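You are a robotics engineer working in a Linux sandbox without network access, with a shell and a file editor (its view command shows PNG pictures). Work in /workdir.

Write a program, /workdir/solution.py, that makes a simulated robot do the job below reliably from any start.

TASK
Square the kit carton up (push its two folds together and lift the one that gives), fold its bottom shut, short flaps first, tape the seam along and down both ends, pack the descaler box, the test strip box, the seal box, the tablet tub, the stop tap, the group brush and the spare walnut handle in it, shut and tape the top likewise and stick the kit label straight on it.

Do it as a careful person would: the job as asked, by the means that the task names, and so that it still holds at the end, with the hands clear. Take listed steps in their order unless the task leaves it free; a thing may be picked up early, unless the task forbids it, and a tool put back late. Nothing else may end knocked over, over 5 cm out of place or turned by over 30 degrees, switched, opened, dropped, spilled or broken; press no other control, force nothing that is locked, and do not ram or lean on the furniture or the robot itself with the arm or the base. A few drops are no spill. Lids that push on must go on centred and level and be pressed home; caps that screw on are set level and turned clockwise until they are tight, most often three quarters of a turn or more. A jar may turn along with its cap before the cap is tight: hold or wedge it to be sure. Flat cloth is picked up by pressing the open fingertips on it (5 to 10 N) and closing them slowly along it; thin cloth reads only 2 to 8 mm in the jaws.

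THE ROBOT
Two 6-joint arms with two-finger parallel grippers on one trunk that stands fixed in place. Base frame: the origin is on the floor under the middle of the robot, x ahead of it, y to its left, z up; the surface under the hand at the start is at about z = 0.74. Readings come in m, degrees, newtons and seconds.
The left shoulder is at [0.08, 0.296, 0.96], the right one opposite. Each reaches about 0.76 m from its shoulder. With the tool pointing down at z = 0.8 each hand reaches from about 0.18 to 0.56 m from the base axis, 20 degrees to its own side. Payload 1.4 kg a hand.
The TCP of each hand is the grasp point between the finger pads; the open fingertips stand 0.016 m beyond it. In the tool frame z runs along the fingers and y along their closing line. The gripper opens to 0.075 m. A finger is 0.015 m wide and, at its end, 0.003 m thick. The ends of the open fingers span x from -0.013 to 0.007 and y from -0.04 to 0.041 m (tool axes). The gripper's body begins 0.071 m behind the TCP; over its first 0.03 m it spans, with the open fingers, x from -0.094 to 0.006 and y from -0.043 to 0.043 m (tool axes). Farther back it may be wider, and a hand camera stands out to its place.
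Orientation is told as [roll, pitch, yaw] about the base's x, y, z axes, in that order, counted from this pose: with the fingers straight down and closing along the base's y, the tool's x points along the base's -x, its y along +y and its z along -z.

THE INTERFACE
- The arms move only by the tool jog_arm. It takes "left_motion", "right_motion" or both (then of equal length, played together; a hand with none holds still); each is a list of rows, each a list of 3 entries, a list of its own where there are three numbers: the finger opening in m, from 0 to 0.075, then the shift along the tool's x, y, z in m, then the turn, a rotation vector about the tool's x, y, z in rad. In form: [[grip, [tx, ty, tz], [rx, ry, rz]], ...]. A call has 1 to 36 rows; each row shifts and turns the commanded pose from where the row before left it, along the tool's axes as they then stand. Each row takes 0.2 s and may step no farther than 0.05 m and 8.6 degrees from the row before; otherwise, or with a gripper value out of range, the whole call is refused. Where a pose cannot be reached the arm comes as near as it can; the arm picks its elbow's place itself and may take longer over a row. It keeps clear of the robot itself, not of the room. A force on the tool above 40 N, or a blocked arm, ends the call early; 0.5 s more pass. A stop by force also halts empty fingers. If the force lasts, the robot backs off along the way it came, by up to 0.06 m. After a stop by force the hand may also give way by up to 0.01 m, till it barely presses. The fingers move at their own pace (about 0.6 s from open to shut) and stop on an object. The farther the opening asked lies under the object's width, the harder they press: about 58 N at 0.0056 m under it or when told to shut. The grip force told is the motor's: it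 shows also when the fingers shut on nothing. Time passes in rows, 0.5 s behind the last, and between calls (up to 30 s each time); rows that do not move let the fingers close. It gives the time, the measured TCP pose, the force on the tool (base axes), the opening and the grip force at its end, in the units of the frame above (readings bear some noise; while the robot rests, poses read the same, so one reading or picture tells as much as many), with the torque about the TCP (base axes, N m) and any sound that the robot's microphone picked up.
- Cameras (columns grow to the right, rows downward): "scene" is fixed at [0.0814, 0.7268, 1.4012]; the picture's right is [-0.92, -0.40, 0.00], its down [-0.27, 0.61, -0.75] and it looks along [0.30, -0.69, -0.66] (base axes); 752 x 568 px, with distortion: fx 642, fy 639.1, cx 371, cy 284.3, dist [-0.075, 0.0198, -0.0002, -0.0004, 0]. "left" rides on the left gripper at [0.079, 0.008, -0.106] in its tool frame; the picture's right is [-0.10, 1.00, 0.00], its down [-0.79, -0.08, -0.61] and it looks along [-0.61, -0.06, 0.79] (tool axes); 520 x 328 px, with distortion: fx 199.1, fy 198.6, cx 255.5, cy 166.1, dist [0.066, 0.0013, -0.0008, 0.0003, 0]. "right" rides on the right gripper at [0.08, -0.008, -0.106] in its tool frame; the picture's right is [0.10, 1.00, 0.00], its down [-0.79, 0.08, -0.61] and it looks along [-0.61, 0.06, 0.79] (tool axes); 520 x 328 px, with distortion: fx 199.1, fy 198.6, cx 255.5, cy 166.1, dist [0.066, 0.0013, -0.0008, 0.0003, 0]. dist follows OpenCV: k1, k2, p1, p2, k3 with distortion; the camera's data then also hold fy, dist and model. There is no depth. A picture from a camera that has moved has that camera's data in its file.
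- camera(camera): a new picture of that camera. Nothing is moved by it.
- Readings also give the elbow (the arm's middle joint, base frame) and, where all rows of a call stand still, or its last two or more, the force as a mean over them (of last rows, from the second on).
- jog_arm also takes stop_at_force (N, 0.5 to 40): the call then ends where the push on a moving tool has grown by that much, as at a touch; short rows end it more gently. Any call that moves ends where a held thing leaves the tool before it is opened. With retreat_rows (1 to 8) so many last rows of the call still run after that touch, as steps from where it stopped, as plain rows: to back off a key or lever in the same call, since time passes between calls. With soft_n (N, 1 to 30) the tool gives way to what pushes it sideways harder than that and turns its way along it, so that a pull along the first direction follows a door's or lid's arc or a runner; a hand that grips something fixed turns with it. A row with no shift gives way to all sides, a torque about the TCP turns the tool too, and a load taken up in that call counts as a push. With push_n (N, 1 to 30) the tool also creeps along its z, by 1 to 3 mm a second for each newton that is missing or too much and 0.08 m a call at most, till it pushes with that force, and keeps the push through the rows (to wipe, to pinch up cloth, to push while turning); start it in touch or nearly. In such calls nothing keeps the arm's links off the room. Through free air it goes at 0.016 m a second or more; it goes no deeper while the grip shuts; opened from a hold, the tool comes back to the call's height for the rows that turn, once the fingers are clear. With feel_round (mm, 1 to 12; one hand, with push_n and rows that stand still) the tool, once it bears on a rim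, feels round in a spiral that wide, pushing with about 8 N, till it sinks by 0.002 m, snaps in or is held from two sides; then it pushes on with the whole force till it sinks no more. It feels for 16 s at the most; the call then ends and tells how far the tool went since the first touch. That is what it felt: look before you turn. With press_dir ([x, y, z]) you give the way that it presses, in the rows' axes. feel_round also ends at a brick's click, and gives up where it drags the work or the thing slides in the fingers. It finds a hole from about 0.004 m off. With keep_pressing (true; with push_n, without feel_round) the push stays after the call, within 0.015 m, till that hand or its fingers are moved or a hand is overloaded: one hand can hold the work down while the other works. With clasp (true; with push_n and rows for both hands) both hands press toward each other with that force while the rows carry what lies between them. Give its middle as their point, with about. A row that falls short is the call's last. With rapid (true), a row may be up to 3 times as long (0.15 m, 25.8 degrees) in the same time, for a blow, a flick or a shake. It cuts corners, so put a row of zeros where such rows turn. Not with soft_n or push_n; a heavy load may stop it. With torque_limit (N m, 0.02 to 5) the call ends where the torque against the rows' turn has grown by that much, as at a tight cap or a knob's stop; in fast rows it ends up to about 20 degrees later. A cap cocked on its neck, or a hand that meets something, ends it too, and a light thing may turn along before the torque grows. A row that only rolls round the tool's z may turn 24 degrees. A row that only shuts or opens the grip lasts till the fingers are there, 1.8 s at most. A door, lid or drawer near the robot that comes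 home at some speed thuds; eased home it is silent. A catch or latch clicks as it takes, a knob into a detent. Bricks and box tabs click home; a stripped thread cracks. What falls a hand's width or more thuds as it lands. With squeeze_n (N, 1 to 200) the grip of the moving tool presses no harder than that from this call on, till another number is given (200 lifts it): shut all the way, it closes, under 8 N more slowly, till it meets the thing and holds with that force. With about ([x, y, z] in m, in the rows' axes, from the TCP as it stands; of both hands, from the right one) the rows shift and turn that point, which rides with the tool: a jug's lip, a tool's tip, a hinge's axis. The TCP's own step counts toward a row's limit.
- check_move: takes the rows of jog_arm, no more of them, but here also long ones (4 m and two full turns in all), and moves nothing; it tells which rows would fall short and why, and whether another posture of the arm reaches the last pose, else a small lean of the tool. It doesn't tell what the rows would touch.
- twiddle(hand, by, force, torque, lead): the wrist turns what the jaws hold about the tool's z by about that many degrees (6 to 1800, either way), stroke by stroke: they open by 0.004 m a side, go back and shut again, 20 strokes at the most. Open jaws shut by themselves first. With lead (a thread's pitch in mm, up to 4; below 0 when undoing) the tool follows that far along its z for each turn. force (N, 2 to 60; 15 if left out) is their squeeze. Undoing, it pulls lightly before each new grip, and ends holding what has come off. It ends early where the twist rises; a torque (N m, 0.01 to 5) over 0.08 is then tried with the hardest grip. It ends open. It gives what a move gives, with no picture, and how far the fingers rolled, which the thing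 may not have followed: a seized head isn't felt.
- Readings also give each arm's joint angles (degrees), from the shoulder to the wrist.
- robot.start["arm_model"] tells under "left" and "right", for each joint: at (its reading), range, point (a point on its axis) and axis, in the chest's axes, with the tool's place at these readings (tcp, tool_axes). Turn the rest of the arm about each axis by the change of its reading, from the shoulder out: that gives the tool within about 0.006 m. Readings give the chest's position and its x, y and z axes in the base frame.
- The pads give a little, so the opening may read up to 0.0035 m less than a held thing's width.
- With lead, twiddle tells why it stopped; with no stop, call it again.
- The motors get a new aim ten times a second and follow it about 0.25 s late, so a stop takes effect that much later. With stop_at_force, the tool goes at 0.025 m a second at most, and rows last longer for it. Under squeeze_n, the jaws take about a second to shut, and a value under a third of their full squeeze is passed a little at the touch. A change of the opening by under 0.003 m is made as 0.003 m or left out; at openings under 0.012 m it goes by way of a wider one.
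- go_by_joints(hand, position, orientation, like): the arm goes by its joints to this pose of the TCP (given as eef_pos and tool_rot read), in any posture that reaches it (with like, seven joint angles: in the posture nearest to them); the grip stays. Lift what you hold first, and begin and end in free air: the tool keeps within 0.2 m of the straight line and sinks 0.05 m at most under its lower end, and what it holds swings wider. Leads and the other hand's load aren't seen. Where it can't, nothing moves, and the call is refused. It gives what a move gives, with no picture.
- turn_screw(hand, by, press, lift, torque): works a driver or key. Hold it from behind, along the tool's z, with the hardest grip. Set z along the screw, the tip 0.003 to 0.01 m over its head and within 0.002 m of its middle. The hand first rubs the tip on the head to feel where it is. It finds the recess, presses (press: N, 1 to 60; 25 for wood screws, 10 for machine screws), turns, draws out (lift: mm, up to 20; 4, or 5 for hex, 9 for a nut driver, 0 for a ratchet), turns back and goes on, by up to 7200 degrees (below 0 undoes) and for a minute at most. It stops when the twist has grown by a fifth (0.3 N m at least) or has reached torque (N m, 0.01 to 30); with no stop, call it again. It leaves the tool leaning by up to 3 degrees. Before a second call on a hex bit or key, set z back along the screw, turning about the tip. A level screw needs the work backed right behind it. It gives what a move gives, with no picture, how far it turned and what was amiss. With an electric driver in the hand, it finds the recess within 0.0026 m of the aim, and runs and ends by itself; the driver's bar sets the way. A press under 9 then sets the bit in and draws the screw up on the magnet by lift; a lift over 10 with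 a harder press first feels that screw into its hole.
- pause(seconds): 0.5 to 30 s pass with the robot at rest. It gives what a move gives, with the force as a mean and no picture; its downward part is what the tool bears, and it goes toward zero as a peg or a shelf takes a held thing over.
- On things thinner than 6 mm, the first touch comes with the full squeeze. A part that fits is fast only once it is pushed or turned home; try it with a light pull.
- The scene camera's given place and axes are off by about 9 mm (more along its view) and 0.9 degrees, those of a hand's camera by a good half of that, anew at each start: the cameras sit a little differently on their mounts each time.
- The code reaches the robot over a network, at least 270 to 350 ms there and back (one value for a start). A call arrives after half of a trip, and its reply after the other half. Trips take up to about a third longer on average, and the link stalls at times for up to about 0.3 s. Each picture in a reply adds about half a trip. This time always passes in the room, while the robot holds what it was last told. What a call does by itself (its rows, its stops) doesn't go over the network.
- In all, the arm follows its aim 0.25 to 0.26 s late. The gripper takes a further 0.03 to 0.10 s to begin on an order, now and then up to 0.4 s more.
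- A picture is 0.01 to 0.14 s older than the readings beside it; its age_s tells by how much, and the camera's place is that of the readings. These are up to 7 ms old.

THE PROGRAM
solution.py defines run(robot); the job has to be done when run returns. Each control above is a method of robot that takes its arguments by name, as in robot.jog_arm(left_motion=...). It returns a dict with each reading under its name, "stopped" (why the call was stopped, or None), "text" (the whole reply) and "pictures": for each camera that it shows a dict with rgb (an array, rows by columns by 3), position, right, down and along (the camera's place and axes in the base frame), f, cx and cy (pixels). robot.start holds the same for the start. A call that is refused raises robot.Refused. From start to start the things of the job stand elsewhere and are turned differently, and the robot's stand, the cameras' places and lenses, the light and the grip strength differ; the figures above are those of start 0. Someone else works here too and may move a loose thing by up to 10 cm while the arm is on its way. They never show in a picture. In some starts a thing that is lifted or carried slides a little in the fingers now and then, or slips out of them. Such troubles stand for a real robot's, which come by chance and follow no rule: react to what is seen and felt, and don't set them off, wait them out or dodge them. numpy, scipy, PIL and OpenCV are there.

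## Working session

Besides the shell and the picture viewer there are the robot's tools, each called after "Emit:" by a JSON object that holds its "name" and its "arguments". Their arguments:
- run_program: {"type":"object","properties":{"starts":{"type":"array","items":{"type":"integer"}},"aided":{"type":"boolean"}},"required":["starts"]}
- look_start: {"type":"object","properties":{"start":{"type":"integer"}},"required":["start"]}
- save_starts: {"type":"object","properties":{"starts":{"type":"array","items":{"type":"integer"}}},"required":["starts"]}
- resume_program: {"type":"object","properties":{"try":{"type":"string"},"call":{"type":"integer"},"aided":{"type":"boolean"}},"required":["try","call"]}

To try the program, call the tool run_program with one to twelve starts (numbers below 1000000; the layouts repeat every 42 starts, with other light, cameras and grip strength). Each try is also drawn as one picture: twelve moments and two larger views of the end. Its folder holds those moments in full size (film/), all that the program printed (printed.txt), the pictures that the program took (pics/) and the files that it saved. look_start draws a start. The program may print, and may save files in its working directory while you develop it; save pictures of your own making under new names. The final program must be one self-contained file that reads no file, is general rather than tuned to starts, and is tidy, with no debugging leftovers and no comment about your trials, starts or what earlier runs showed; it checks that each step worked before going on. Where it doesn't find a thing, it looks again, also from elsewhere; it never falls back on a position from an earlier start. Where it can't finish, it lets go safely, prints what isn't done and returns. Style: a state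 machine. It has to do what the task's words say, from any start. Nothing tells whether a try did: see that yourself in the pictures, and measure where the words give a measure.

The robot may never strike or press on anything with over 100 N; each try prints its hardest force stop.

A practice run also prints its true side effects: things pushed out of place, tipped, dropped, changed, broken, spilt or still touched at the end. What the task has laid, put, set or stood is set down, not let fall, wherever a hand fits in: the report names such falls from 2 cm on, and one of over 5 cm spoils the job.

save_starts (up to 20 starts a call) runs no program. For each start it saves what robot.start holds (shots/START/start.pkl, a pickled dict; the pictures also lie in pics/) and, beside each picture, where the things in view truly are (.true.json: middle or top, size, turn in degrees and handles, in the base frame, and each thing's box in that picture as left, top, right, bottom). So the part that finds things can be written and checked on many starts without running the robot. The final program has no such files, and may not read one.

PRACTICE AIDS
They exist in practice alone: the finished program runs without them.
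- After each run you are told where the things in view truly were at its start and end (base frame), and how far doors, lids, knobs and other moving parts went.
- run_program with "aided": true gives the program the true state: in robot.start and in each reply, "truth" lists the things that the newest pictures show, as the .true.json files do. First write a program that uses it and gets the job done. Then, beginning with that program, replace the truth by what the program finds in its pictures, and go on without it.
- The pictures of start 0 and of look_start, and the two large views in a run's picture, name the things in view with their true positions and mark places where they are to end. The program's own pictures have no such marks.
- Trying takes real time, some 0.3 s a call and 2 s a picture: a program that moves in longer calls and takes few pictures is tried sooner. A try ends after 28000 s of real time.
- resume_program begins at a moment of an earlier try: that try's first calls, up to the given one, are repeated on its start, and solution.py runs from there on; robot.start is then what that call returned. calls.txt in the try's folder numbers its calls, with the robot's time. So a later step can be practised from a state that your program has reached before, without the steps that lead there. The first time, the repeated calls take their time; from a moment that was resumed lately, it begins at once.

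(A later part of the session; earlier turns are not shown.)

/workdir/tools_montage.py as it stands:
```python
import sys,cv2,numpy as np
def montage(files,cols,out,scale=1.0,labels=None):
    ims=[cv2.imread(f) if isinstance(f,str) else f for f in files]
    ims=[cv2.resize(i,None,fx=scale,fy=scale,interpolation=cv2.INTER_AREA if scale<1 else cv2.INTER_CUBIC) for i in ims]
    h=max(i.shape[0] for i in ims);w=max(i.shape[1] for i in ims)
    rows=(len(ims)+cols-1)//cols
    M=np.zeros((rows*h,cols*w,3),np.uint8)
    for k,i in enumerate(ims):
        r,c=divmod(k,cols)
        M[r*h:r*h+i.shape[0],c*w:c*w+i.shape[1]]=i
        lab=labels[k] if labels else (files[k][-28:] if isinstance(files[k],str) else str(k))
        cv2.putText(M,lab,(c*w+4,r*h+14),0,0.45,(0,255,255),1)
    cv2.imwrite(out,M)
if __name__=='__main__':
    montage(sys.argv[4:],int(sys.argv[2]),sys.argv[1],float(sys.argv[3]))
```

Emit:
{"name": "run_program", "arguments": {"starts": [6], "aided": true}}

```text
start 6: the program ran to its end; ended at 20 s after 13 calls; force stops 0; side effects: none; picture: runs/003_start6/film.png
truly, at the start (base frame, m): kit carton middle [0.465, 0.025, 0.742], turned -90.0 degrees; descaler box middle [0.628, 0.293, 0.757], turned -19.0 degrees; kit carton inside top [0.42, 0.025, 0.828], turned -90.0 degrees; test strip box middle [0.329, 0.345, 0.751], turned -60.0 degrees; seal box middle [0.475, 0.264, 0.753], turned 76.0 degrees; tablet tub middle [0.507, 0.365, 0.759], turned 149.0 degrees; stop tap middle [0.431, 0.173, 0.758], turned -6.0 degrees; group brush middle [0.683, 0.19, 0.755], turned 168.0 degrees; spare walnut handle middle [0.71, -0.046, 0.754], turned -17.0 degrees; kit label middle [0.695, -0.2, 0.815], turned -90.0 degrees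; blue tape gun middle [0.493, -0.396, 0.769], turned 2.0 degrees; kit carton right bottom flap middle [0.375, -0.18, 0.745], turned to -0.0 degrees (shut 90.0, open 0.0); kit carton back bottom flap middle [0.371, -0.145, 0.752], turned to 0.0 degrees (shut 90.0, open 0.0); kit carton right wall middle [0.465, -0.18, 0.745], turned to 2.0 degrees (shut 90.0, open 0.0); kit carton back wall middle [0.465, -0.145, 0.752], turned to 178.0 degrees (shut 90.0, open 0.0)
truly, at the end (base frame, m): kit carton middle [0.465, 0.025, 0.742], turned -90.0 degrees; descaler box middle [0.628, 0.293, 0.757], turned -19.0 degrees; kit carton inside top [0.42, 0.025, 0.828], turned -90.0 degrees; test strip box middle [0.329, 0.345, 0.751], turned -60.0 degrees; seal box middle [0.475, 0.264, 0.753], turned 76.0 degrees; tablet tub middle [0.507, 0.365, 0.759], turned 149.0 degrees; stop tap middle [0.431, 0.173, 0.758], turned -6.0 degrees; group brush middle [0.683, 0.19, 0.755], turned 168.0 degrees; spare walnut handle middle [0.71, -0.046, 0.754], turned -17.0 degrees; kit label middle [0.695, -0.2, 0.815], turned -90.0 degrees; kit carton back wall middle [0.465, -0.145, 0.752], turned to 178.0 degrees (shut 90.0, open 0.0); kit carton back top flap middle [0.559, -0.145, 0.752], turned to 0.0 degrees (shut 90.0, open 0.0); kit carton back bottom flap middle [0.371, -0.145, 0.752], turned to 0.0 degrees (shut 90.0, open 0.0); blue tape gun middle [0.493, -0.396, 0.769], turned 2.0 degrees; label feeder middle [0.721, -0.2, 0.777], turned -90.0 degrees; kit carton front top flap middle [0.559, 0.025, 0.742], turned to 0.0 degrees (shut 90.0, open 0.0)
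truly, parts that move: kit carton right bottom flap turns from 90 (shut) to 0 (open) degrees: -0 at the start, -0 to -0 on the way, -0 at the end; kit carton back bottom flap turns from 90 (shut) to 0 (open) degrees: 0 at the start, 0 to 0 on the way, 0 at the end; kit carton right wall turns from 90 (shut) to 0 (open) degrees: 2 at the start, 2 to 2 on the way, 2 at the end; kit carton back wall turns from 90 (shut) to 0 (open) degrees: 178 at the start, 178 to 178 on the way, 178 at the end; kit carton left wall turns from 90 (shut) to 0 (open) degrees: 2 at the start, 2 to 2 on the way, 2 at the end; kit carton left bottom flap turns from 90 (shut) to 0 (open) degrees: 0 at the start, 0 to 0 on the way, 0 at the end; kit carton left top flap turns from 90 (shut) to 0 (open) degrees: 0 at the start, 0 to 0 on the way, 0 at the end; kit carton front bottom flap turns from 90 (shut) to 0 (open) degrees: 0 at the start, 0 to 0 on the way, 0 at the end
, 0.025, 0.742], 'handles': [[0.336, 0.064, 0.742]], 'moves': 'turns', 'axis': [0.0, 1.0, 0.0], 'pivot': [0.414, 0.025, 0.742], 'now': 0.0, 'shut_open': [90.0, 0.0]}
{'name': 'kit carton right bottom flap', 'centre': [0.375, -0.18, 0.745], 'handles': [[0.34, -0.153, 0.744]], 'moves': 'turns', 'axis': [0.0, 1.0, -0.03], 'pivot': [0.418, -0.18, 0.745], 'now': -0.0, 'shut_open': [90.0, 0.0]}
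left [0.62 0.25 0.98] [0, -60, 0] -> [0.6168, 0.2491, 0.9794] [-0.6, -59.6, 0.7] [-5.6, -1.1, -1.0] None [] 0.91
left [0.72 0.25 0.96] [0, -80, 0] -> [0.7169, 0.2486, 0.9587] [-1.7, -79.4, 1.7] [-5.9, 0.2, 0.7] None [] 0.7
left [0.72 0.15 0.96] [0, -80, 0] -> [0.719, 0.1498, 0.9633] [-0.8, -80.1, 0.5] [-5.9, 2.7, -0.1] None [] 1.01
left [0.4  0.3  1.05] [0, 0, 0] -> [0.4363, 0.282, 1.0366] [0.2, -9.5, 0.1] [2.9, -0.8, 2.4] None [] 1.36
right [ 0.45 -0.4   0.95] [0, 20, 0] -> [0.3677, -0.4107, 0.9723] [-0.8, 9.1, 0.0] [-2.2, 0.3, 0.0] None [] 0.71
right [ 0.5  -0.4   0.87] [0, 20, 0] -> [0.4279, -0.4122, 0.9029] [-0.8, 10.0, 0.0] [-5.3, 2.1, -0.6] None [] 0.95
right [ 0.6  -0.2   0.92] [0, 0, 0] -> [0.5168, -0.2106, 0.9597] [-0.5, -9.2, 0.5] [-3.9, -1.0, -0.9] None [] 0.95
right [ 0.4  -0.1   1.05] [0, 30, 0] -> [0.5137, -0.2049, 0.9755] [0.2, -11.3, 0.0] [-2.5, -0.6, -1.1] None [] 0.52
right [ 0.4  -0.1   1.05] [0, 30, 0] -> [0.5131, -0.2053, 0.9729] [0.1, -10.9, 0.0] [2.0, 0.7, 1.8] None [] 0.52
taken 1.0463995933532715
time_s: 19.6
left_eef_pos: [0.4362, 0.2821, 1.0365]
left_tool_rot: [0.2, -9.4, 0.1]
left_contact_force: [2.0, -0.1, 0.9]
left_mean force: [1.2, -0.4, 0.56]
left_wrist_torque: [0.03, -0.01, 0.01]
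left_finger_gap: 0.075
left_gripper_force: 0.1
left_joint angles: [2.7, 28.0, 0.0, 55.4, 87.2, 90.7, 2.8]
left_elbow: [0.204, 0.2931, 1.193]
right_eef_pos: [0.513, -0.2053, 0.9727]
right_tool_rot: [0.1, -10.8, 0.0]
right_contact_force: [2.2, 0.1, 1.7]
right_mean force: [2.21, 0.15, 1.67]
right_wrist_torque: [0.03, -0.01, 0.03]
right_finger_gap: 0.075
right_gripper_force: 0.0
right_joint angles: [11.5, 51.2, 0.0, 31.3, 86.9, 92.1, 11.3]
right_elbow: [0.2812, -0.2552, 1.1251]
chest position: [-0.0001, -0.0001, 0.9601]
chest axes: [[1.0, 0.0, 0.0], [0.0, 1.0, 0.0], [0.0, 0.0, 1.0]] 0.8941969871520996
left hand would fall short: row 1 (row 1: joint 4 at its end (1 is at the shoulder); short by 0.497 m and 0.0 degrees; no clear posture reaches the last pose from here) dict_keys(['stopped', 'text', 'left hand would fall short', 'truth', 'pictures']) 0.21763324737548828
```

```bash
cd /workdir; ls -R runs/003_start6 | head -60; cat runs/003_start6/calls.txt | cut -c1-200; head -c 2500 runs/003_start6/printed.txt
```

```text
runs/003_start6:
calls.txt
film
film.png
pics
printed.txt
solution.py

runs/003_start6/film:
00_0s.png
01_0s.png
02_6s.png
03_6s.png
04_12s.png
05_12s.png
06_17s.png
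07_17s.png
08_18s.png
09_18s.png
10_20s.png
11_20s.png

runs/003_start6/pics:
000_left.json
000_left.png
000_right.json
000_right.png
000_scene.json
000_scene.png
014_scene.json
014_scene.png
1 2.5 s jog_arm
2 4.4 s jog_arm
3 5.8 s jog_arm
4 7.3 s jog_arm
5 10.2 s jog_arm
6 11.6 s jog_arm
7 13.1 s jog_arm
8 15.1 s jog_arm
9 16.2 s jog_arm
10 17.2 s jog_arm
11 17.6 s camera
12 19.6 s pause
13 19.9 s check_move
/workdir/runs/003_start6 ['.link', 'solution.py', 'printed.txt', 'pics'] ['Refused', 'start']
dict_keys(['stopped', 'text', 'time_s', 'left_eef_pos', 'left_tool_rot', 'left_contact_force', 'left_wrist_torque', 'left_finger_gap', 'left_gripper_force', 'left_joint angles', 'left_elbow', 'right_eef_pos', 'right_tool_rot', 'right_contact_force', 'right_wrist_torque', 'right_finger_gap', 'right_gripper_force', 'right_joint angles', 'right_elbow', 'chest position', 'chest axes', 'truth', 'pictures', 'arm_model'])
left [0.45 0.25 1.  ] [0, -40, 0] -> [0.4482, 0.2505, 1.0015] [-0.2, -40.0, 0.1] [2.3, -0.5, 2.5] None [] 1.27
time_s: 2.5
left_eef_pos: [0.4482, 0.2505, 1.0015]
left_tool_rot: [-0.2, -40.0, 0.1]
left_contact_force: [2.3, -0.5, 2.5]
left_wrist_torque: [-0.02, 0.12, -0.07]
left_finger_gap: 0.075
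left_gripper_force: 0.0
left_joint angles: [8.9, -0.1, 0.0, 106.1, 34.3, 95.5, 6.9]
left_elbow: [0.0789, 0.2969, 1.224]
right_eef_pos: [0.2888, -0.4208, 0.9882]
right_tool_rot: [-1.3, 0.3, -0.2]
right_contact_force: [0.6, -0.8, -0.5]
right_wrist_torque: [-0.01, -0.01, -0.01]
right_finger_gap: 0.075
right_gripper_force: 0.1
right_joint angles: [-23.2, 5.5, 0.0, 97.1, 77.2, 91.3, -23.0]
right_elbow: [0.1019, -0.3181, 1.2228]
left joints allow a turn about the tool's z of: [130.0, -110.0]
chest position: [-0.0001, -0.0001, 0.9601]
chest axes: [[1.0, 0.0, 0.0], [0.0, 1.0, 0.0], [0.0, 0.0, 1.0]]
dict_keys(['stopped', 'text', 'time_s', 'left_eef_pos', 'left_tool_rot', 'left_contact_force', 'left_wrist_torque', 'left_finger_gap', 'left_gripper_force', 'left_joint angles', 'left_elbow', 'right_eef_pos', 'right_tool_rot', 'right_contact_force', 'right_wrist_torque', 'right_finger_gap', 'right_gripper_force', 'right_joint angles', 'right_elbow', "left joints allow a turn about the tool's z of", 'chest position', 'chest axes', 'truth', 'pictures'])
{'name': 'kit carton', 'centre': [0.465, 0.025, 0.742], 'size': [0.24, 0.101, 0.004], 'yaw': -90.0, 'tilt': 0, 'foot_top_z': [0.74, 0.743]}
{'name': 'descaler box', 'centre': [0.628, 0.293, 0.757], 'size': [0.095, 0.048, 0.034], 'yaw': -19.0, 'tilt': 0, 'foot_top_z': [0.74, 0.774]}
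{'name': 'kit carton inside', 'top': [0.42, 0.025, 0.828], 'size': [0.228, 0.158], 'yaw': -90.0}
{'name': 'test strip box', 'centre': [0.329, 0.345, 0.751], 'size': [0.075, 0.034, 0.022], 'yaw': -60.0, 'tilt': 0, 'foot_top_z': [0.74, 0.762]}
{'name': 'seal box', 'centre': [0.475, 0.264, 0.753], 'size': [0.06, 0.05, 0.026], 'yaw': 76.0, 'tilt': 0, 'foot
```

View /workdir/runs/003_start6/film.png

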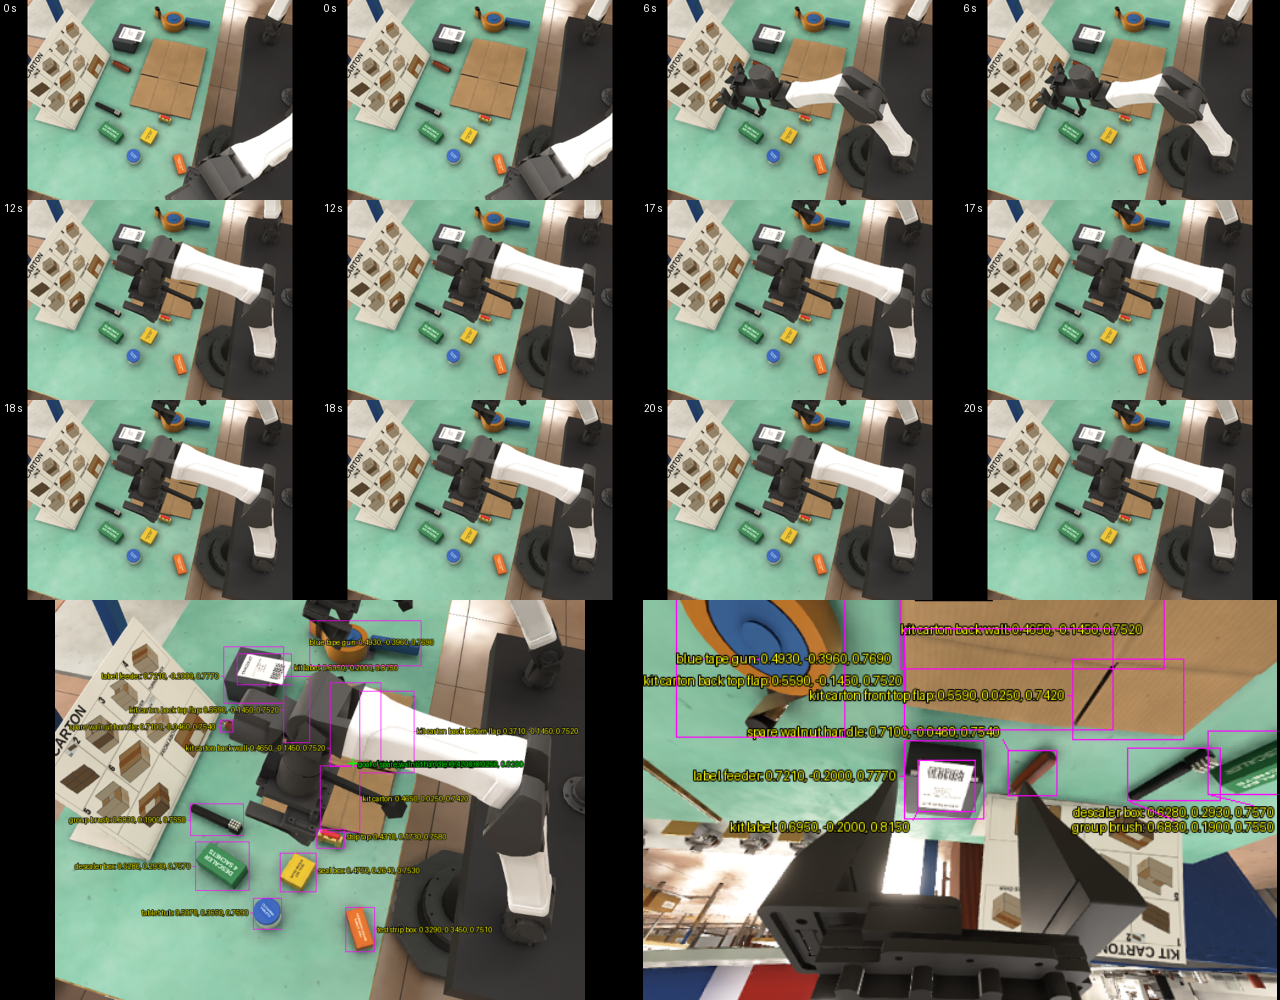

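```bash
cd /workdir; cat > kin.py <<'E'
import numpy as np
from scipy.spatial.transform import Rotation as Rot
R0=np.diag([-1.,1,-1])
def rpy(r,p,y): return Rot.from_euler('xyz',[r,p,y],degrees=True).as_matrix()@R0
def fk_model(m,q):
    R=np.eye(3);t=np.zeros(3)
    for i in range(7):
        a=np.array(m['axis'][i],float)
        if not a.any(): continue
        Ri=Rot.from_rotvec(a/np.linalg.norm(a)*np.radians(q[i]-m['at'][i])).as_matrix();p=np.array(m['point'][i])
        t=t+R@(p-Ri@p);R=R@Ri
    return R@np.array(m['tcp'])+t+[0,0,0.96],R@np.array(m['tool_axes']).T
E
python3 - <<'E'
import pickle,json,numpy as np,cv2
from kin import *
from scipy.optimize import least_squares
np.set_printoptions(precision=4,suppress=True,linewidth=150)
for s in range(3):
  d=pickle.load(open(f'shots/{s}/start.pkl','rb'))
  for h in('left','right'):
    m=d['arm_model'][h]
    p,R=fk_model(m,[0,0,0,90,90,90,0]); print(h,p,R.ravel())
    p,R=fk_model(m,[0,0,0,90,0,90,0]); print(h,p)
    p,R=fk_model(m,[0,0,0,90,90,100,0]); print(h,p,R[:,2])
    p,R=fk_model(m,[0,0,0,90,90,90,90]); print(h,p,R[:,0])
def proj(c,P,dR=np.eye(3),dt=0):
    Rc=dR@np.array([c['right'],c['down'],c['along']]).T
    X=(P-np.array(c['position'])-dt)@Rc
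    K=np.array([[c['f'],0,c['cx']],[0,c['fy'],c['cy']],[0,0,1]])
    return cv2.projectPoints(X,np.zeros(3),np.zeros(3),K,np.array(c['dist'],float))[0][:,0]
for s in range(20):
  for h in('left','scene'):
    c=json.load(open(f'shots/{s}/pics/000_{h}.json'))
    W,H=(520,328) if h!='scene' else (752,568)
    T=[t for t in json.load(open(f'shots/{s}/pics/000_{h}.true.json'))['things'] if 'size' in t and 'centre' in t and t['name']!='kit carton' and t['box'][0]>1 and t['box'][1]>1 and t['box'][2]<W-2 and t['box'][3]<H-2 and ('box' in t['name'] or 'tub' in t['name'] or 'label' in t['name'])]
    if len(T)<4: continue
    def res(x):
        r=[]
        for t in T:
            C=np.array([[i,j,k] for i in(-.5,.5) for j in(-.5,.5) for k in(-.5,.5)])*t['size']
            if 'tub' in t['name']: C=np.array([[.026*np.cos(a),.026*np.sin(a),k] for a in np.arange(0,6.28,.2) for k in(-.0195,.0195)])
            P=C@Rot.from_euler('z',t['yaw'],degrees=True).as_matrix().T+t['centre']
            u=proj(c,P,Rot.from_rotvec(x[:3]).as_matrix(),x[3:])
            r+=list(np.r_[u.min(0),u.max(0)]-t['box'])
        return np.r_[r,x[3:]/0.01]
    o=least_squares(res,np.zeros(6),loss='soft_l1')
    print(s,h,len(T),np.degrees(o.x[:3]).round(1),(o.x[3:]*1000).round(0),np.median(np.abs(o.fun)).round(2),np.median(np.abs(res(np.zeros(6)))).round(1))
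E
```

```text
left [0.281  0.3    1.0437] [-1.      0.     -0.0001  0.0001  1.      0.      0.0001  0.     -1.    ]
left [0.5652 0.3    1.24  ]
left [0.281  0.3288 1.0463] [-0.0001  0.1736 -0.9848]
left [0.325  0.256  1.0437] [-0.0001 -1.     -0.    ]
right [ 0.2811 -0.3     1.0437] [-1.      0.      0.0002  0.      1.      0.0001 -0.0002  0.0001 -1.    ]
right [ 0.5653 -0.3     1.2401]
right [ 0.2811 -0.3289  1.0462] [ 0.0002 -0.1736 -0.9848]
right [ 0.3251 -0.256   1.0437] [0.     1.     0.0001]
left [0.281  0.2999 1.0437] [-1.      0.0002  0.      0.0002  1.      0.     -0.      0.     -1.    ]
left [0.5653 0.2999 1.2399]
left [0.281  0.3288 1.0462] [ 0.      0.1737 -0.9848]
left [0.3251 0.256  1.0437] [-0.0002 -1.     -0.    ]
right [ 0.281  -0.3     1.0436] [-1.     -0.0001 -0.0002 -0.0001  1.      0.0001  0.0002  0.0001 -1.    ]
right [ 0.5654 -0.2999  1.24  ]
right [ 0.281  -0.3288  1.0462] [-0.0002 -0.1736 -0.9849]
right [ 0.325  -0.256   1.0436] [-0.0001  1.      0.0001]
left [0.2811 0.3    1.0437] [-1.     -0.0001 -0.0001 -0.0001  1.     -0.0001  0.0001 -0.     -1.    ]
left [0.5653 0.3    1.24  ]
left [0.2811 0.3289 1.0462] [-0.0001  0.1736 -0.9848]
left [0.325  0.256  1.0437] [ 0.0001 -1.      0.0001]
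right [ 0.281  -0.3     1.0437] [-1.      0.0001  0.0002  0.      1.      0.     -0.0002  0.     -1.    ]
right [ 0.5653 -0.3     1.24  ]
right [ 0.281  -0.3289  1.0463] [ 0.0002 -0.1736 -0.9848]
right [ 0.325  -0.256   1.0437] [0. 1. 0.]
0 scene 5 [-0.3 -0.1  0.9] [ -1. -14. -16.] 0.8 2.3
1 left 5 [-0.8 -1.   0.6] [-2. -5.  3.] 0.48 3.7
1 scene 5 [-0.5  0.2 -0.8] [-2.  0. -2.] 0.37 2.6
2 left 4 [ 3.2  1.1 -5. ] [3. 4. 3.] 0.33 5.3
2 scene 5 [0.2 0.3 0.2] [-6. 13. 11.] 0.39 4.3
3 left 4 [-0.   1.2  3.7] [  5. -10.  -0.] 0.47 2.8Traceback (most recent call last):
  File "<stdin>", line 22, in <module>
KeyError: 'box'
```

```bash
cd /workdir; mkdir -p src; cat > src/core.py <<'E'
import numpy as np
import cv2
from scipy.optimize import least_squares
from scipy.spatial.transform import Rotation as Rot

# ---------------------------------------------------------------- geometry

X, Y, Z = np.eye(3)
DOWN = np.diag([-1.0, 1.0, -1.0])
HANDS = ("left", "right")
SIDE = {"left": 1.0, "right": -1.0}


def vec(*a):
    return np.array(a, float)


def unit(v):
    return np.asarray(v, float) / np.linalg.norm(v)


def turn(axis, degrees):
    return Rot.from_rotvec(unit(axis) * np.radians(degrees)).as_matrix()


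def rpy(roll, pitch, yaw):
    return Rot.from_euler("xyz", [roll, pitch, yaw], degrees=True).as_matrix() @ DOWN


def rotvec(R):
    return Rot.from_matrix(R).as_rotvec()


def angle_between(Ra, Rb):
    return np.degrees(np.linalg.norm(rotvec(Ra.T @ Rb)))


def wrap(degrees, period=360.0):
    return (degrees + period / 2) % period - period / 2


def heading(degrees):
    return vec(np.cos(np.radians(degrees)), np.sin(np.radians(degrees)), 0)


def bearing(v):
    return np.degrees(np.arctan2(v[1], v[0]))


def tool_axes(z, x):
    """Tool frame with the fingers along z and its x as near to the given x as can be."""
    z = unit(z)
    x = unit(x - np.dot(x, z) * z)
    return np.column_stack([x, np.cross(z, x), z])


# ---------------------------------------------------------------- arm kinematics

UPPER, FORE, FORE_BEND, LINK = 0.264, np.hypot(0.245, 0.06), np.arctan2(0.06, 0.245), 0.0743
WRIST_TO_TCP = vec(0.044, 0, 0.166)
LIMITS = np.array([[-148, 173], [-88, 118], [2, 175], [-88, 88], [2, 178], [-118, 118]], float)


def arm_base(hand):
    return vec(0.06, 0.3 * SIDE[hand], 0.96)


def forward(hand, q, chain=False):
    """TCP place and axes from the six joint angles; with chain, also shoulder, elbow and wrist."""
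    s = SIDE[hand]
    a = np.radians(q)
    out = heading(-s * q[0])
    normal = np.cross(Z, out)
    way = lambda t: np.sin(t) * out + np.cos(t) * Z
    shoulder = arm_base(hand) + 0.02 * out
    elbow = shoulder + UPPER * way(a[1])
    knuckle = elbow + FORE * way(a[1] + a[2] - FORE_BEND)
    pitch = a[1] + a[2] + a[3]
    link, x0 = way(pitch), way(pitch + np.pi / 2)
    wrist = knuckle + LINK * link
    swing = s * (a[4] - np.pi / 2)
    z = np.cos(swing) * link + np.sin(swing) * normal
    y0 = np.cross(z, x0)
    x = np.cos(a[5]) * x0 - s * np.sin(a[5]) * y0
    R = np.column_stack([x, np.cross(z, x), z])
    p = wrist + R @ WRIST_TO_TCP
    return (p, R, [shoulder, elbow, knuckle, wrist]) if chain else (p, R)


def inverse(hand, p, R):
    """Joint angles for a TCP pose, limits not heeded; None beyond the arm's length."""
    s = SIDE[hand]
    w = p - R @ WRIST_TO_TCP - arm_base(hand)
    out = heading(bearing(w))
    normal = vec(-out[1], out[0], 0)
    z = R[:, 2]
    swing = np.arcsin(np.clip(z @ normal, -1, 1))
    pitch = np.arctan2(z @ out, z[2]) % (2 * np.pi)
    r = w @ out - 0.02 - LINK * np.sin(pitch)
    h = w[2] - LINK * np.cos(pitch)
    c = (r * r + h * h - UPPER ** 2 - FORE ** 2) / (2 * UPPER * FORE)
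    if abs(c) > 1:
        return None
    bend = np.arccos(c)
    lift = np.arctan2(r, h) - np.arctan2(FORE * np.sin(bend), UPPER + FORE * np.cos(bend))
    elbow = bend + FORE_BEND
    x0 = np.cos(pitch) * out - np.sin(pitch) * Z
    roll = np.arctan2(-s * (R[:, 0] @ np.cross(z, x0)), R[:, 0] @ x0)
    return vec(-s * bearing(w), np.degrees(lift), np.degrees(elbow), wrap(np.degrees(pitch - lift - elbow)),
               90 + s * np.degrees(swing), np.degrees(roll))


def slack(hand, p, R):
    """Degrees left to the nearest joint limit or to the stretched arm; below 0 when out of reach."""
    q = inverse(hand, p, R)
    if q is None:
        return -50.0
    return min((q - LIMITS[:, 0]).min(), (LIMITS[:, 1] - q).min(), q[2] - 24)
E
cat > src/motion.py <<'E'


# ---------------------------------------------------------------- moving the arms

class Trouble(Exception):
    """A step did not work."""


def line(start, end, step=0.03, turn_step=7.0, count=None):
    """Poses from start (left out) to end on a straight line."""
    (pa, Ra), (pb, Rb) = start, end
    rv = rotvec(Ra.T @ Rb)
    n = count or int(np.ceil(max(np.linalg.norm(pb - pa) / step, np.degrees(np.linalg.norm(rv)) / turn_step, 1)))
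    return [(pa + (pb - pa) * k / n, Ra @ Rot.from_rotvec(rv * k / n).as_matrix()) for k in range(1, n + 1)]


def resample(start, poses, step, turn_step):
    out = []
    for pose in poses:
        out += line(out[-1] if out else start, pose, step, turn_step)
    return out


class Rig:
    """The two arms, moved along paths of poses in the frame of their readings."""

    def __init__(self, robot):
        self.robot = robot
        self.last = robot.start
        self.aim = {h: self.pose(h) for h in HANDS}
        self.grip = {h: min(0.075, float(self.last[h + "_finger_gap"])) for h in HANDS}

    def pose(self, hand):
        return vec(*self.last[hand + "_eef_pos"]), rpy(*self.last[hand + "_tool_rot"])

    def joints(self, hand):
        return np.delete(vec(*self.last[hand + "_joint angles"]), 2)

    def force(self, hand):
        return vec(*self.last.get(hand + "_mean force", self.last[hand + "_contact_force"]))

    def gap(self, hand):
        return self.last[hand + "_finger_gap"]

    def rows(self, hand, poses):
        p, R = self.aim[hand]
        rows = []
        for pose in poses:
            if len(pose) > 2:
                self.grip[hand] = pose[2]
            rows.append([float(self.grip[hand]), (R.T @ (pose[0] - p)).tolist(), rotvec(R.T @ pose[1]).tolist()])
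            p, R = pose[:2]
        self.aim[hand] = (p, R)
        return rows

    def play(self, paths, **options):
        """Runs the rows of one or both hands; returns why it was stopped, or None."""
        n = max(len(path) for path in paths.values())
        paths = {h: list(path) + [path[-1][:2]] * (n - len(path)) for h, path in paths.items()}
        for k in range(0, n, 36):
            motion = {h + "_motion": self.rows(h, path[k:k + 36]) for h, path in paths.items()}
            self.last = self.robot.jog_arm(**motion, **options)
            if self.last["stopped"]:
                for h in paths:
                    self.aim[h] = self.pose(h)
                return self.last["stopped"]
        return None

    def move(self, hand, *poses, step=0.03, turn_step=7.0, **options):
        return self.play({hand: resample(self.aim[hand], poses, step, turn_step)}, **options)

    def swing_path(self, hand, pose):
        """Poses on the way to a pose with all joints turning evenly."""
        qa, qb = inverse(hand, *self.aim[hand]), inverse(hand, *pose)
        for n in range(1, 200):
            path = [forward(hand, qa + (qb - qa) * k / n) for k in range(n + 1)]
            if all(np.linalg.norm(a[0] - b[0]) < 0.045 and angle_between(a[1], b[1]) < 8.3
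                   for a, b in zip(path, path[1:])):
                return path[1:]

    def swing(self, **poses):
        return self.play({h: self.swing_path(h, pose) for h, pose in poses.items()})

    def set_grip(self, hand, gap, **options):
        return self.play({hand: [self.aim[hand] + (gap,)]}, **options)

    def picture(self, camera):
        self.last = self.robot.camera(camera=camera)
        return self.last["pictures"][camera]
E
cat > src/dev.py <<'E'


def euler(R):
    return Rot.from_matrix(R @ DOWN).as_euler("xyz", degrees=True)
def show(rig, tag="", hands=HANDS):
    for h in hands:
        p,R=rig.pose(h);a,A=rig.aim[h]
        print(f"{rig.last['time_s']:.1f} {tag} {h[0]} p",p.round(4),"e",euler(R).round(1),"off",((p-a)*1000).round(1),round(angle_between(R,A),1),"F",rig.force(h).round(1),"gap",rig.gap(h),rig.last['stopped'] or "")
def truth(rig):
    return {t['name']:t for t in rig.last.get('truth',[])}
np.set_printoptions(suppress=True,linewidth=160,precision=4)
E
cat > mk.sh <<'E'
#!/bin/bash
# usage: mk.sh exp.py  -> solution.py from the parts plus an experiment
cd /workdir; cat $(cat src/ORDER | sed 's#^#src/#') src/dev.py "$@" > solution.py && python3 -m py_compile solution.py
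E
chmod +x mk.sh; printf "core.py\nmotion.py\n" > src/ORDER; mkdir -p exp
cat > exp/e1.py <<'E'
def run(robot):
    rig=Rig(robot)
    for h in HANDS:
        print(forward(h,rig.joints(h))[0],rig.pose(h)[0],angle_between(forward(h,rig.joints(h))[1],rig.pose(h)[1]),inverse(h,*rig.pose(h)),rig.joints(h))
    h='left'
    for p,e in [([0.62,0.25,0.98],[0,-70,0]),([0.72,0.27,1.0],[0,-80,0]),([0.72,0.12,1.0],[0,-80,0]),([0.69,0.12,0.9],[0,-80,0]),([0.69,0.27,0.9],[0,-80,0]),([0.4,0.35,0.95],[0,-10,0])]:
        P=(vec(*p),rpy(*e));print(slack(h,*P))
        rig.swing(left=P);show(rig,'',[h]);rig.picture(h)
    h='right'
    for p,e in [([0.5,-0.4,0.9],[0,0,0]),([0.55,-0.4,0.86],[0,10,0]),([0.6,-0.45,0.84],[0,-10,0]),([0.5,-0.3,0.86],[-40,0,0]),([0.5,-0.5,0.83],[50,0,0]),([0.5,-0.4,0.9],[0,0,0]),([0.63,-0.2,0.88],[0,-45,0]),([0.3,-0.3,0.85],[0,0,0])]:
        P=(vec(*p),rpy(*e));print(slack(h,*P))
        if slack(h,*P)<0: continue
        rig.swing(right=P);show(rig,'',[h]);rig.picture(h)
    for k in range(3):
        rig.move(h,rig.aim[h]);show(rig,'zero',[h])
    for k in range(8):
        p,R=rig.aim[h];rig.move(h,(p+0.001*X,R));show(rig,'1mm',[h])
    rig.set_grip(h,0);show(rig,'shut',[h]);rig.picture(h)
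    rig.move(h,(vec(0.32,-0.3,0.78),R));show(rig,'',[h])
    for k in range(12):
        p,R=rig.aim[h];rig.move(h,(p-0.003*Z,R));show(rig,'down',[h])
        if rig.last['stopped']: print(rig.last['text']);break
    for k in range(3):
        rig.move(h,rig.aim[h]);show(rig,'zero',[h])
    rig.picture('scene')
E
./mk.sh exp/e1.py
```

```text
(no output)
```

Emit:
{"name": "run_program", "arguments": {"starts": [6], "aided": true}}

```text
start 6: the program ran to its end; ended at 61 s after 52 calls; force stops 0; side effects: none; picture: runs/004_start6/film.png
truly, at the start (base frame, m): kit carton middle [0.465, 0.025, 0.742], turned -90.0 degrees; descaler box middle [0.628, 0.293, 0.757], turned -19.0 degrees; kit carton inside top [0.42, 0.025, 0.828], turned -90.0 degrees; test strip box middle [0.329, 0.345, 0.751], turned -60.0 degrees; seal box middle [0.475, 0.264, 0.753], turned 76.0 degrees; tablet tub middle [0.507, 0.365, 0.759], turned 149.0 degrees; stop tap middle [0.431, 0.173, 0.758], turned -6.0 degrees; group brush middle [0.683, 0.19, 0.755], turned 168.0 degrees; spare walnut handle middle [0.71, -0.046, 0.754], turned -17.0 degrees; kit label middle [0.695, -0.2, 0.815], turned -90.0 degrees; blue tape gun middle [0.493, -0.396, 0.769], turned 2.0 degrees; kit carton right bottom flap middle [0.375, -0.18, 0.745], turned to -0.0 degrees (shut 90.0, open 0.0); kit carton back bottom flap middle [0.371, -0.145, 0.752], turned to 0.0 degrees (shut 90.0, open 0.0); kit carton right wall middle [0.465, -0.18, 0.745], turned to 2.0 degrees (shut 90.0, open 0.0); kit carton back wall middle [0.465, -0.145, 0.752], turned to 178.0 degrees (shut 90.0, open 0.0)
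truly, at the end (base frame, m): kit carton middle [0.465, 0.025, 0.742], turned -90.0 degrees; descaler box middle [0.628, 0.293, 0.757], turned -19.0 degrees; kit carton inside top [0.42, 0.025, 0.828], turned -90.0 degrees; test strip box middle [0.329, 0.345, 0.751], turned -60.0 degrees; seal box middle [0.475, 0.264, 0.753], turned 76.0 degrees; tablet tub middle [0.507, 0.365, 0.759], turned 149.0 degrees; stop tap middle [0.431, 0.173, 0.758], turned -6.0 degrees; group brush middle [0.683, 0.19, 0.755], turned 168.0 degrees; spare walnut handle middle [0.71, -0.046, 0.754], turned -17.0 degrees; kit label middle [0.695, -0.2, 0.815], turned -90.0 degrees; kit carton right bottom flap middle [0.375, -0.18, 0.745], turned to -0.0 degrees (shut 90.0, open 0.0); kit carton back bottom flap middle [0.371, -0.145, 0.752], turned to 0.0 degrees (shut 90.0, open 0.0); kit carton back wall middle [0.465, -0.145, 0.752], turned to 178.0 degrees (shut 90.0, open 0.0); blue tape gun middle [0.493, -0.396, 0.769], turned 2.0 degrees; kit carton back top flap middle [0.559, -0.145, 0.752], turned to 0.0 degrees (shut 90.0, open 0.0); kit carton front bottom flap middle [0.371, 0.025, 0.742], turned to 0.0 degrees (shut 90.0, open 0.0)
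truly, parts that move: kit carton right bottom flap turns from 90 (shut) to 0 (open) degrees: -0 at the start, -0 to -0 on the way, -0 at the end; kit carton back bottom flap turns from 90 (shut) to 0 (open) degrees: 0 at the start, 0 to 0 on the way, 0 at the end; kit carton right wall turns from 90 (shut) to 0 (open) degrees: 2 at the start, 2 to 2 on the way, 2 at the end; kit carton back wall turns from 90 (shut) to 0 (open) degrees: 178 at the start, 178 to 178 on the way, 178 at the end; kit carton left top flap turns from 90 (shut) to 0 (open) degrees: 0 at the start, 0 to 0 on the way, 0 at the end; kit carton front top flap turns from 90 (shut) to 0 (open) degrees: 0 at the start, 0 to 0 on the way, 0 at the end; kit carton left wall turns from 90 (shut) to 0 (open) degrees: 2 at the start, 2 to 2 on the way, 2 at the end; kit carton back top flap turns from 90 (shut) to 0 (open) degrees: 0 at the start, 0 to 0 on the way, 0 at the end
f [ 0.  -1.6  0.3] 0.5 F [-3.  -0.9  0.5] gap 0.075 
37.3 1mm r p [ 0.3028 -0.3011  0.8503] e [-0.4 -0.1 -0.1] off [-1.2 -1.1  0.3] 0.4 F [-1.3  0.4 -0.1] gap 0.075 
38.4 1mm r p [ 0.305  -0.3008  0.8504] e [-0.4 -0.2 -0.1] off [ 0.  -0.8  0.4] 0.5 F [-1.5 -0.6  0.2] gap 0.075 
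39.4 1mm r p [ 0.3061 -0.3008  0.8504] e [-0.4 -0.2 -0.1] off [ 0.1 -0.8  0.4] 0.5 F [-1.8  0.6  0. ] gap 0.075 
40.5 1mm r p [ 0.3069 -0.3007  0.8504] e [-0.4 -0.2 -0.1] off [-0.1 -0.7  0.4] 0.5 F [-1.2  0.   0.5] gap 0.075 
41.6 1mm r p [ 0.3081 -0.3011  0.8504] e [-0.4 -0.2 -0.1] off [ 0.1 -1.1  0.4] 0.5 F [-0.7  0.4 -0.5] gap 0.075 
43.0 shut r p [ 0.3082 -0.3007  0.8503] e [-0.1 -0.2 -0.1] off [ 0.2 -0.7  0.3] 0.2 F [ 0.6  0.3 -0.1] gap 0.0 
45.0  r p [ 0.3201 -0.3008  0.7826] e [-0.3 -0.3 -0.2] off [ 0.1 -0.8  2.6] 0.5 F [0.1 1.2 2.8] gap 0.0 
46.0 down r p [ 0.3204 -0.2995  0.7793] e [-0.2 -0.3  0. ] off [0.4 0.5 2.3] 0.4 F [ 1.3 -0.9 -0.3] gap 0.0 
47.2 down r p [ 0.3203 -0.3001  0.776 ] e [-0.2 -0.2 -0.1] off [ 0.3 -0.1  2. ] 0.3 F [-1.6 -0.3  0.3] gap 0.0 
48.2 down r p [ 0.321  -0.2999  0.7731] e [-0.2 -0.3 -0.1] off [1.  0.1 2.1] 0.4 F [-0.4  0.2  0. ] gap 0.0 
49.2 down r p [ 0.3205 -0.3007  0.7701] e [-0.2 -0.3 -0.2] off [ 0.5 -0.7  2.1] 0.4 F [ 1.8  1.  -0.9] gap 0.0 
50.3 down r p [ 0.3206 -0.3001  0.7674] e [-0.2 -0.3 -0.1] off [ 0.6 -0.1  2.4] 0.4 F [-1.3 -0.1  0.7] gap 0.0 
51.4 down r p [ 0.321  -0.3004  0.764 ] e [-0.2 -0.3 -0.2] off [ 1.  -0.4  2. ] 0.4 F [-0.5 -0.4  1.2] gap 0.0 
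52.4 down r p [ 0.3209 -0.3     0.7612] e [-0.2 -0.3 -0.1] off [0.9 0.  2.2] 0.4 F [0.8 0.4 0.7] gap 0.0 
53.5 down r p [ 0.3208 -0.3004  0.7582] e [-0.2 -0.3 -0.2] off [ 0.8 -0.4  2.2] 0.4 F [0.5 0.  0.8] gap 0.0 
54.5 down r p [ 0.3212 -0.3005  0.7552] e [-0.2 -0.3 -0.2] off [ 1.2 -0.5  2.2] 0.4 F [-0.1  0.3  1.8] gap 0.0 
55.5 down r p [ 0.3213 -0.3001  0.7552] e [-0.2 -0.3 -0.1] off [ 1.3 -0.1  5.2] 0.4 F [-1.1 -0.2  4.8] gap 0.0 
56.5 down r p [ 0.3213 -0.3003  0.7553] e [-0.2 -0.3 -0.1] off [ 1.3 -0.3  8.3] 0.4 F [-0.5 -0.9  7.9] gap 0.0 
57.6 down r p [ 0.3213 -0.3001  0.7554] e [-0.2 -0.3 -0.1] off [ 1.3 -0.1 11.4] 0.4 F [-1.5  0.1  9.2] gap 0.0 
58.6 zero r p [ 0.3213 -0.3001  0.7555] e [-0.2 -0.3 -0.1] off [ 1.3 -0.1 11.5] 0.4 F [-2.  -0.4 10.9] gap 0.0 
59.7 zero r p [ 0.3213 -0.3001  0.7555] e [-0.2 -0.3 -0.1] off [ 1.3 -0.1 11.5] 0.4 F [-1.8 -0.3 11.2] gap 0.0 
60.8 zero r p [ 0.3213 -0.3001  0.7555] e [-0.2 -0.3 -0.1] off [ 1.3 -0.1 11.5] 0.4 F [-1.9 -0.  11.2] gap 0.0
```

```bash
cd /workdir; head -24 runs/004_start6/printed.txt | cut -c1-200; ls runs/004_start6/pics/*.png; python3 - <<'E'
import cv2,glob
from tools_montage import montage
f=sorted(glob.glob('runs/004_start6/pics/*_left.png'))[1:6]
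ims=[cv2.rotate(cv2.imread(x),cv2.ROTATE_180)[90:] for x in f]
montage([ims[0],ims[1],ims[2],ims[3]],2,'tmp/m1.png',1.9)
f=sorted(glob.glob('runs/004_start6/pics/*_right.png'))[1:]
montage(f,3,'tmp/m2.png',1.25)
E
```

```text
[0.2271 0.4998 1.0203] [0.2273 0.4996 1.0201] 0.026696345977124728 [-42.8166   3.8891  91.4641  83.8418  91.0257 -42.525 ] [-42.9   3.9  91.4  83.9  91.  -42.6]
[ 0.2887 -0.4208  0.9879] [ 0.2886 -0.4209  0.9881] 0.10017575047982782 [-23.2269   5.4614  97.0903  77.2181  91.3142 -22.9329] [-23.2   5.5  97.1  77.2  91.3 -23. ]
70.26292717792897
3.4  l p [0.6203 0.2509 0.9831] e [ -0.1 -70.2  -0.1] off [0.3 0.9 3.1] 0.3 F [ 0.5 -0.9  3. ] gap 0.075 
56.79044359424296
5.5  l p [0.7177 0.2701 0.9999] e [ -1.4 -79.7   1.4] off [-2.3  0.1 -0.1] 0.4 F [-7.1 -0.4 -0.2] gap 0.075 
43.8356224991049
7.7  l p [0.7189 0.1194 1.002 ] e [ -0.7 -80.2   0.2] off [-1.1 -0.6  2. ] 0.5 F [-8.1  2.6 -1.4] gap 0.075 
51.02380030389716
9.6  l p [0.6902 0.1199 0.905 ] e [ -0.  -80.2  -0.4] off [ 0.2 -0.1  5. ] 0.4 F [-3.3  1.8  1.4] gap 0.075 
44.67641507481409
11.8  l p [0.6904 0.27   0.8944] e [ -0.3 -79.2   0.6] off [ 0.4 -0.  -5.6] 0.9 F [ 2.2 -0.3 -1. ] gap 0.075 
26.026815473438774
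15.6  l p [0.4003 0.3509 0.9479] e [ 0.2 -9.7  0.2] off [ 0.3  0.9 -2.1] 0.4 F [-3.8 -1.4 -1.7] gap 0.075 
1.8460100805739899
18.2  r p [ 0.4946 -0.4011  0.8973] e [-0.1  1.7  0.2] off [-5.4 -1.1 -2.7] 1.7 F [-7.2  1.1 -1.4] gap 0.075 
-50.0
-50.0
5.122097525829304
20.8  r p [ 0.5008 -0.2993  0.8595] e [-39.6  -0.1  -0. ] off [ 0.8  0.7 -0.5] 0.4 F [-7.  -2.3  0.7] gap 0.075 
-50.0
1.8460100805739899
23.5  r p [ 0.5007 -0.4007  0.8996] e [-0.3 -0.3 -0.1] off [ 0.7 -0.7 -0.4] 0.4 F [ 4.7 -0.5  1.1] gap 0.075 
53.21388112158027
runs/004_start6/pics/000_left.png
runs/004_start6/pics/000_right.png
runs/004_start6/pics/000_scene.png
runs/004_start6/pics/002_left.png
runs/004_start6/pics/005_left.png
runs/004_start6/pics/007_left.png
runs/004_start6/pics/009_left.png
runs/004_start6/pics/012_left.png
runs/004_start6/pics/014_left.png
runs/004_start6/pics/017_right.png
runs/004_start6/pics/019_right.png
runs/004_start6/pics/022_right.png
runs/004_start6/pics/024_right.png
runs/004_start6/pics/027_right.png
runs/004_start6/pics/042_right.png
runs/004_start6/pics/062_scene.png
```

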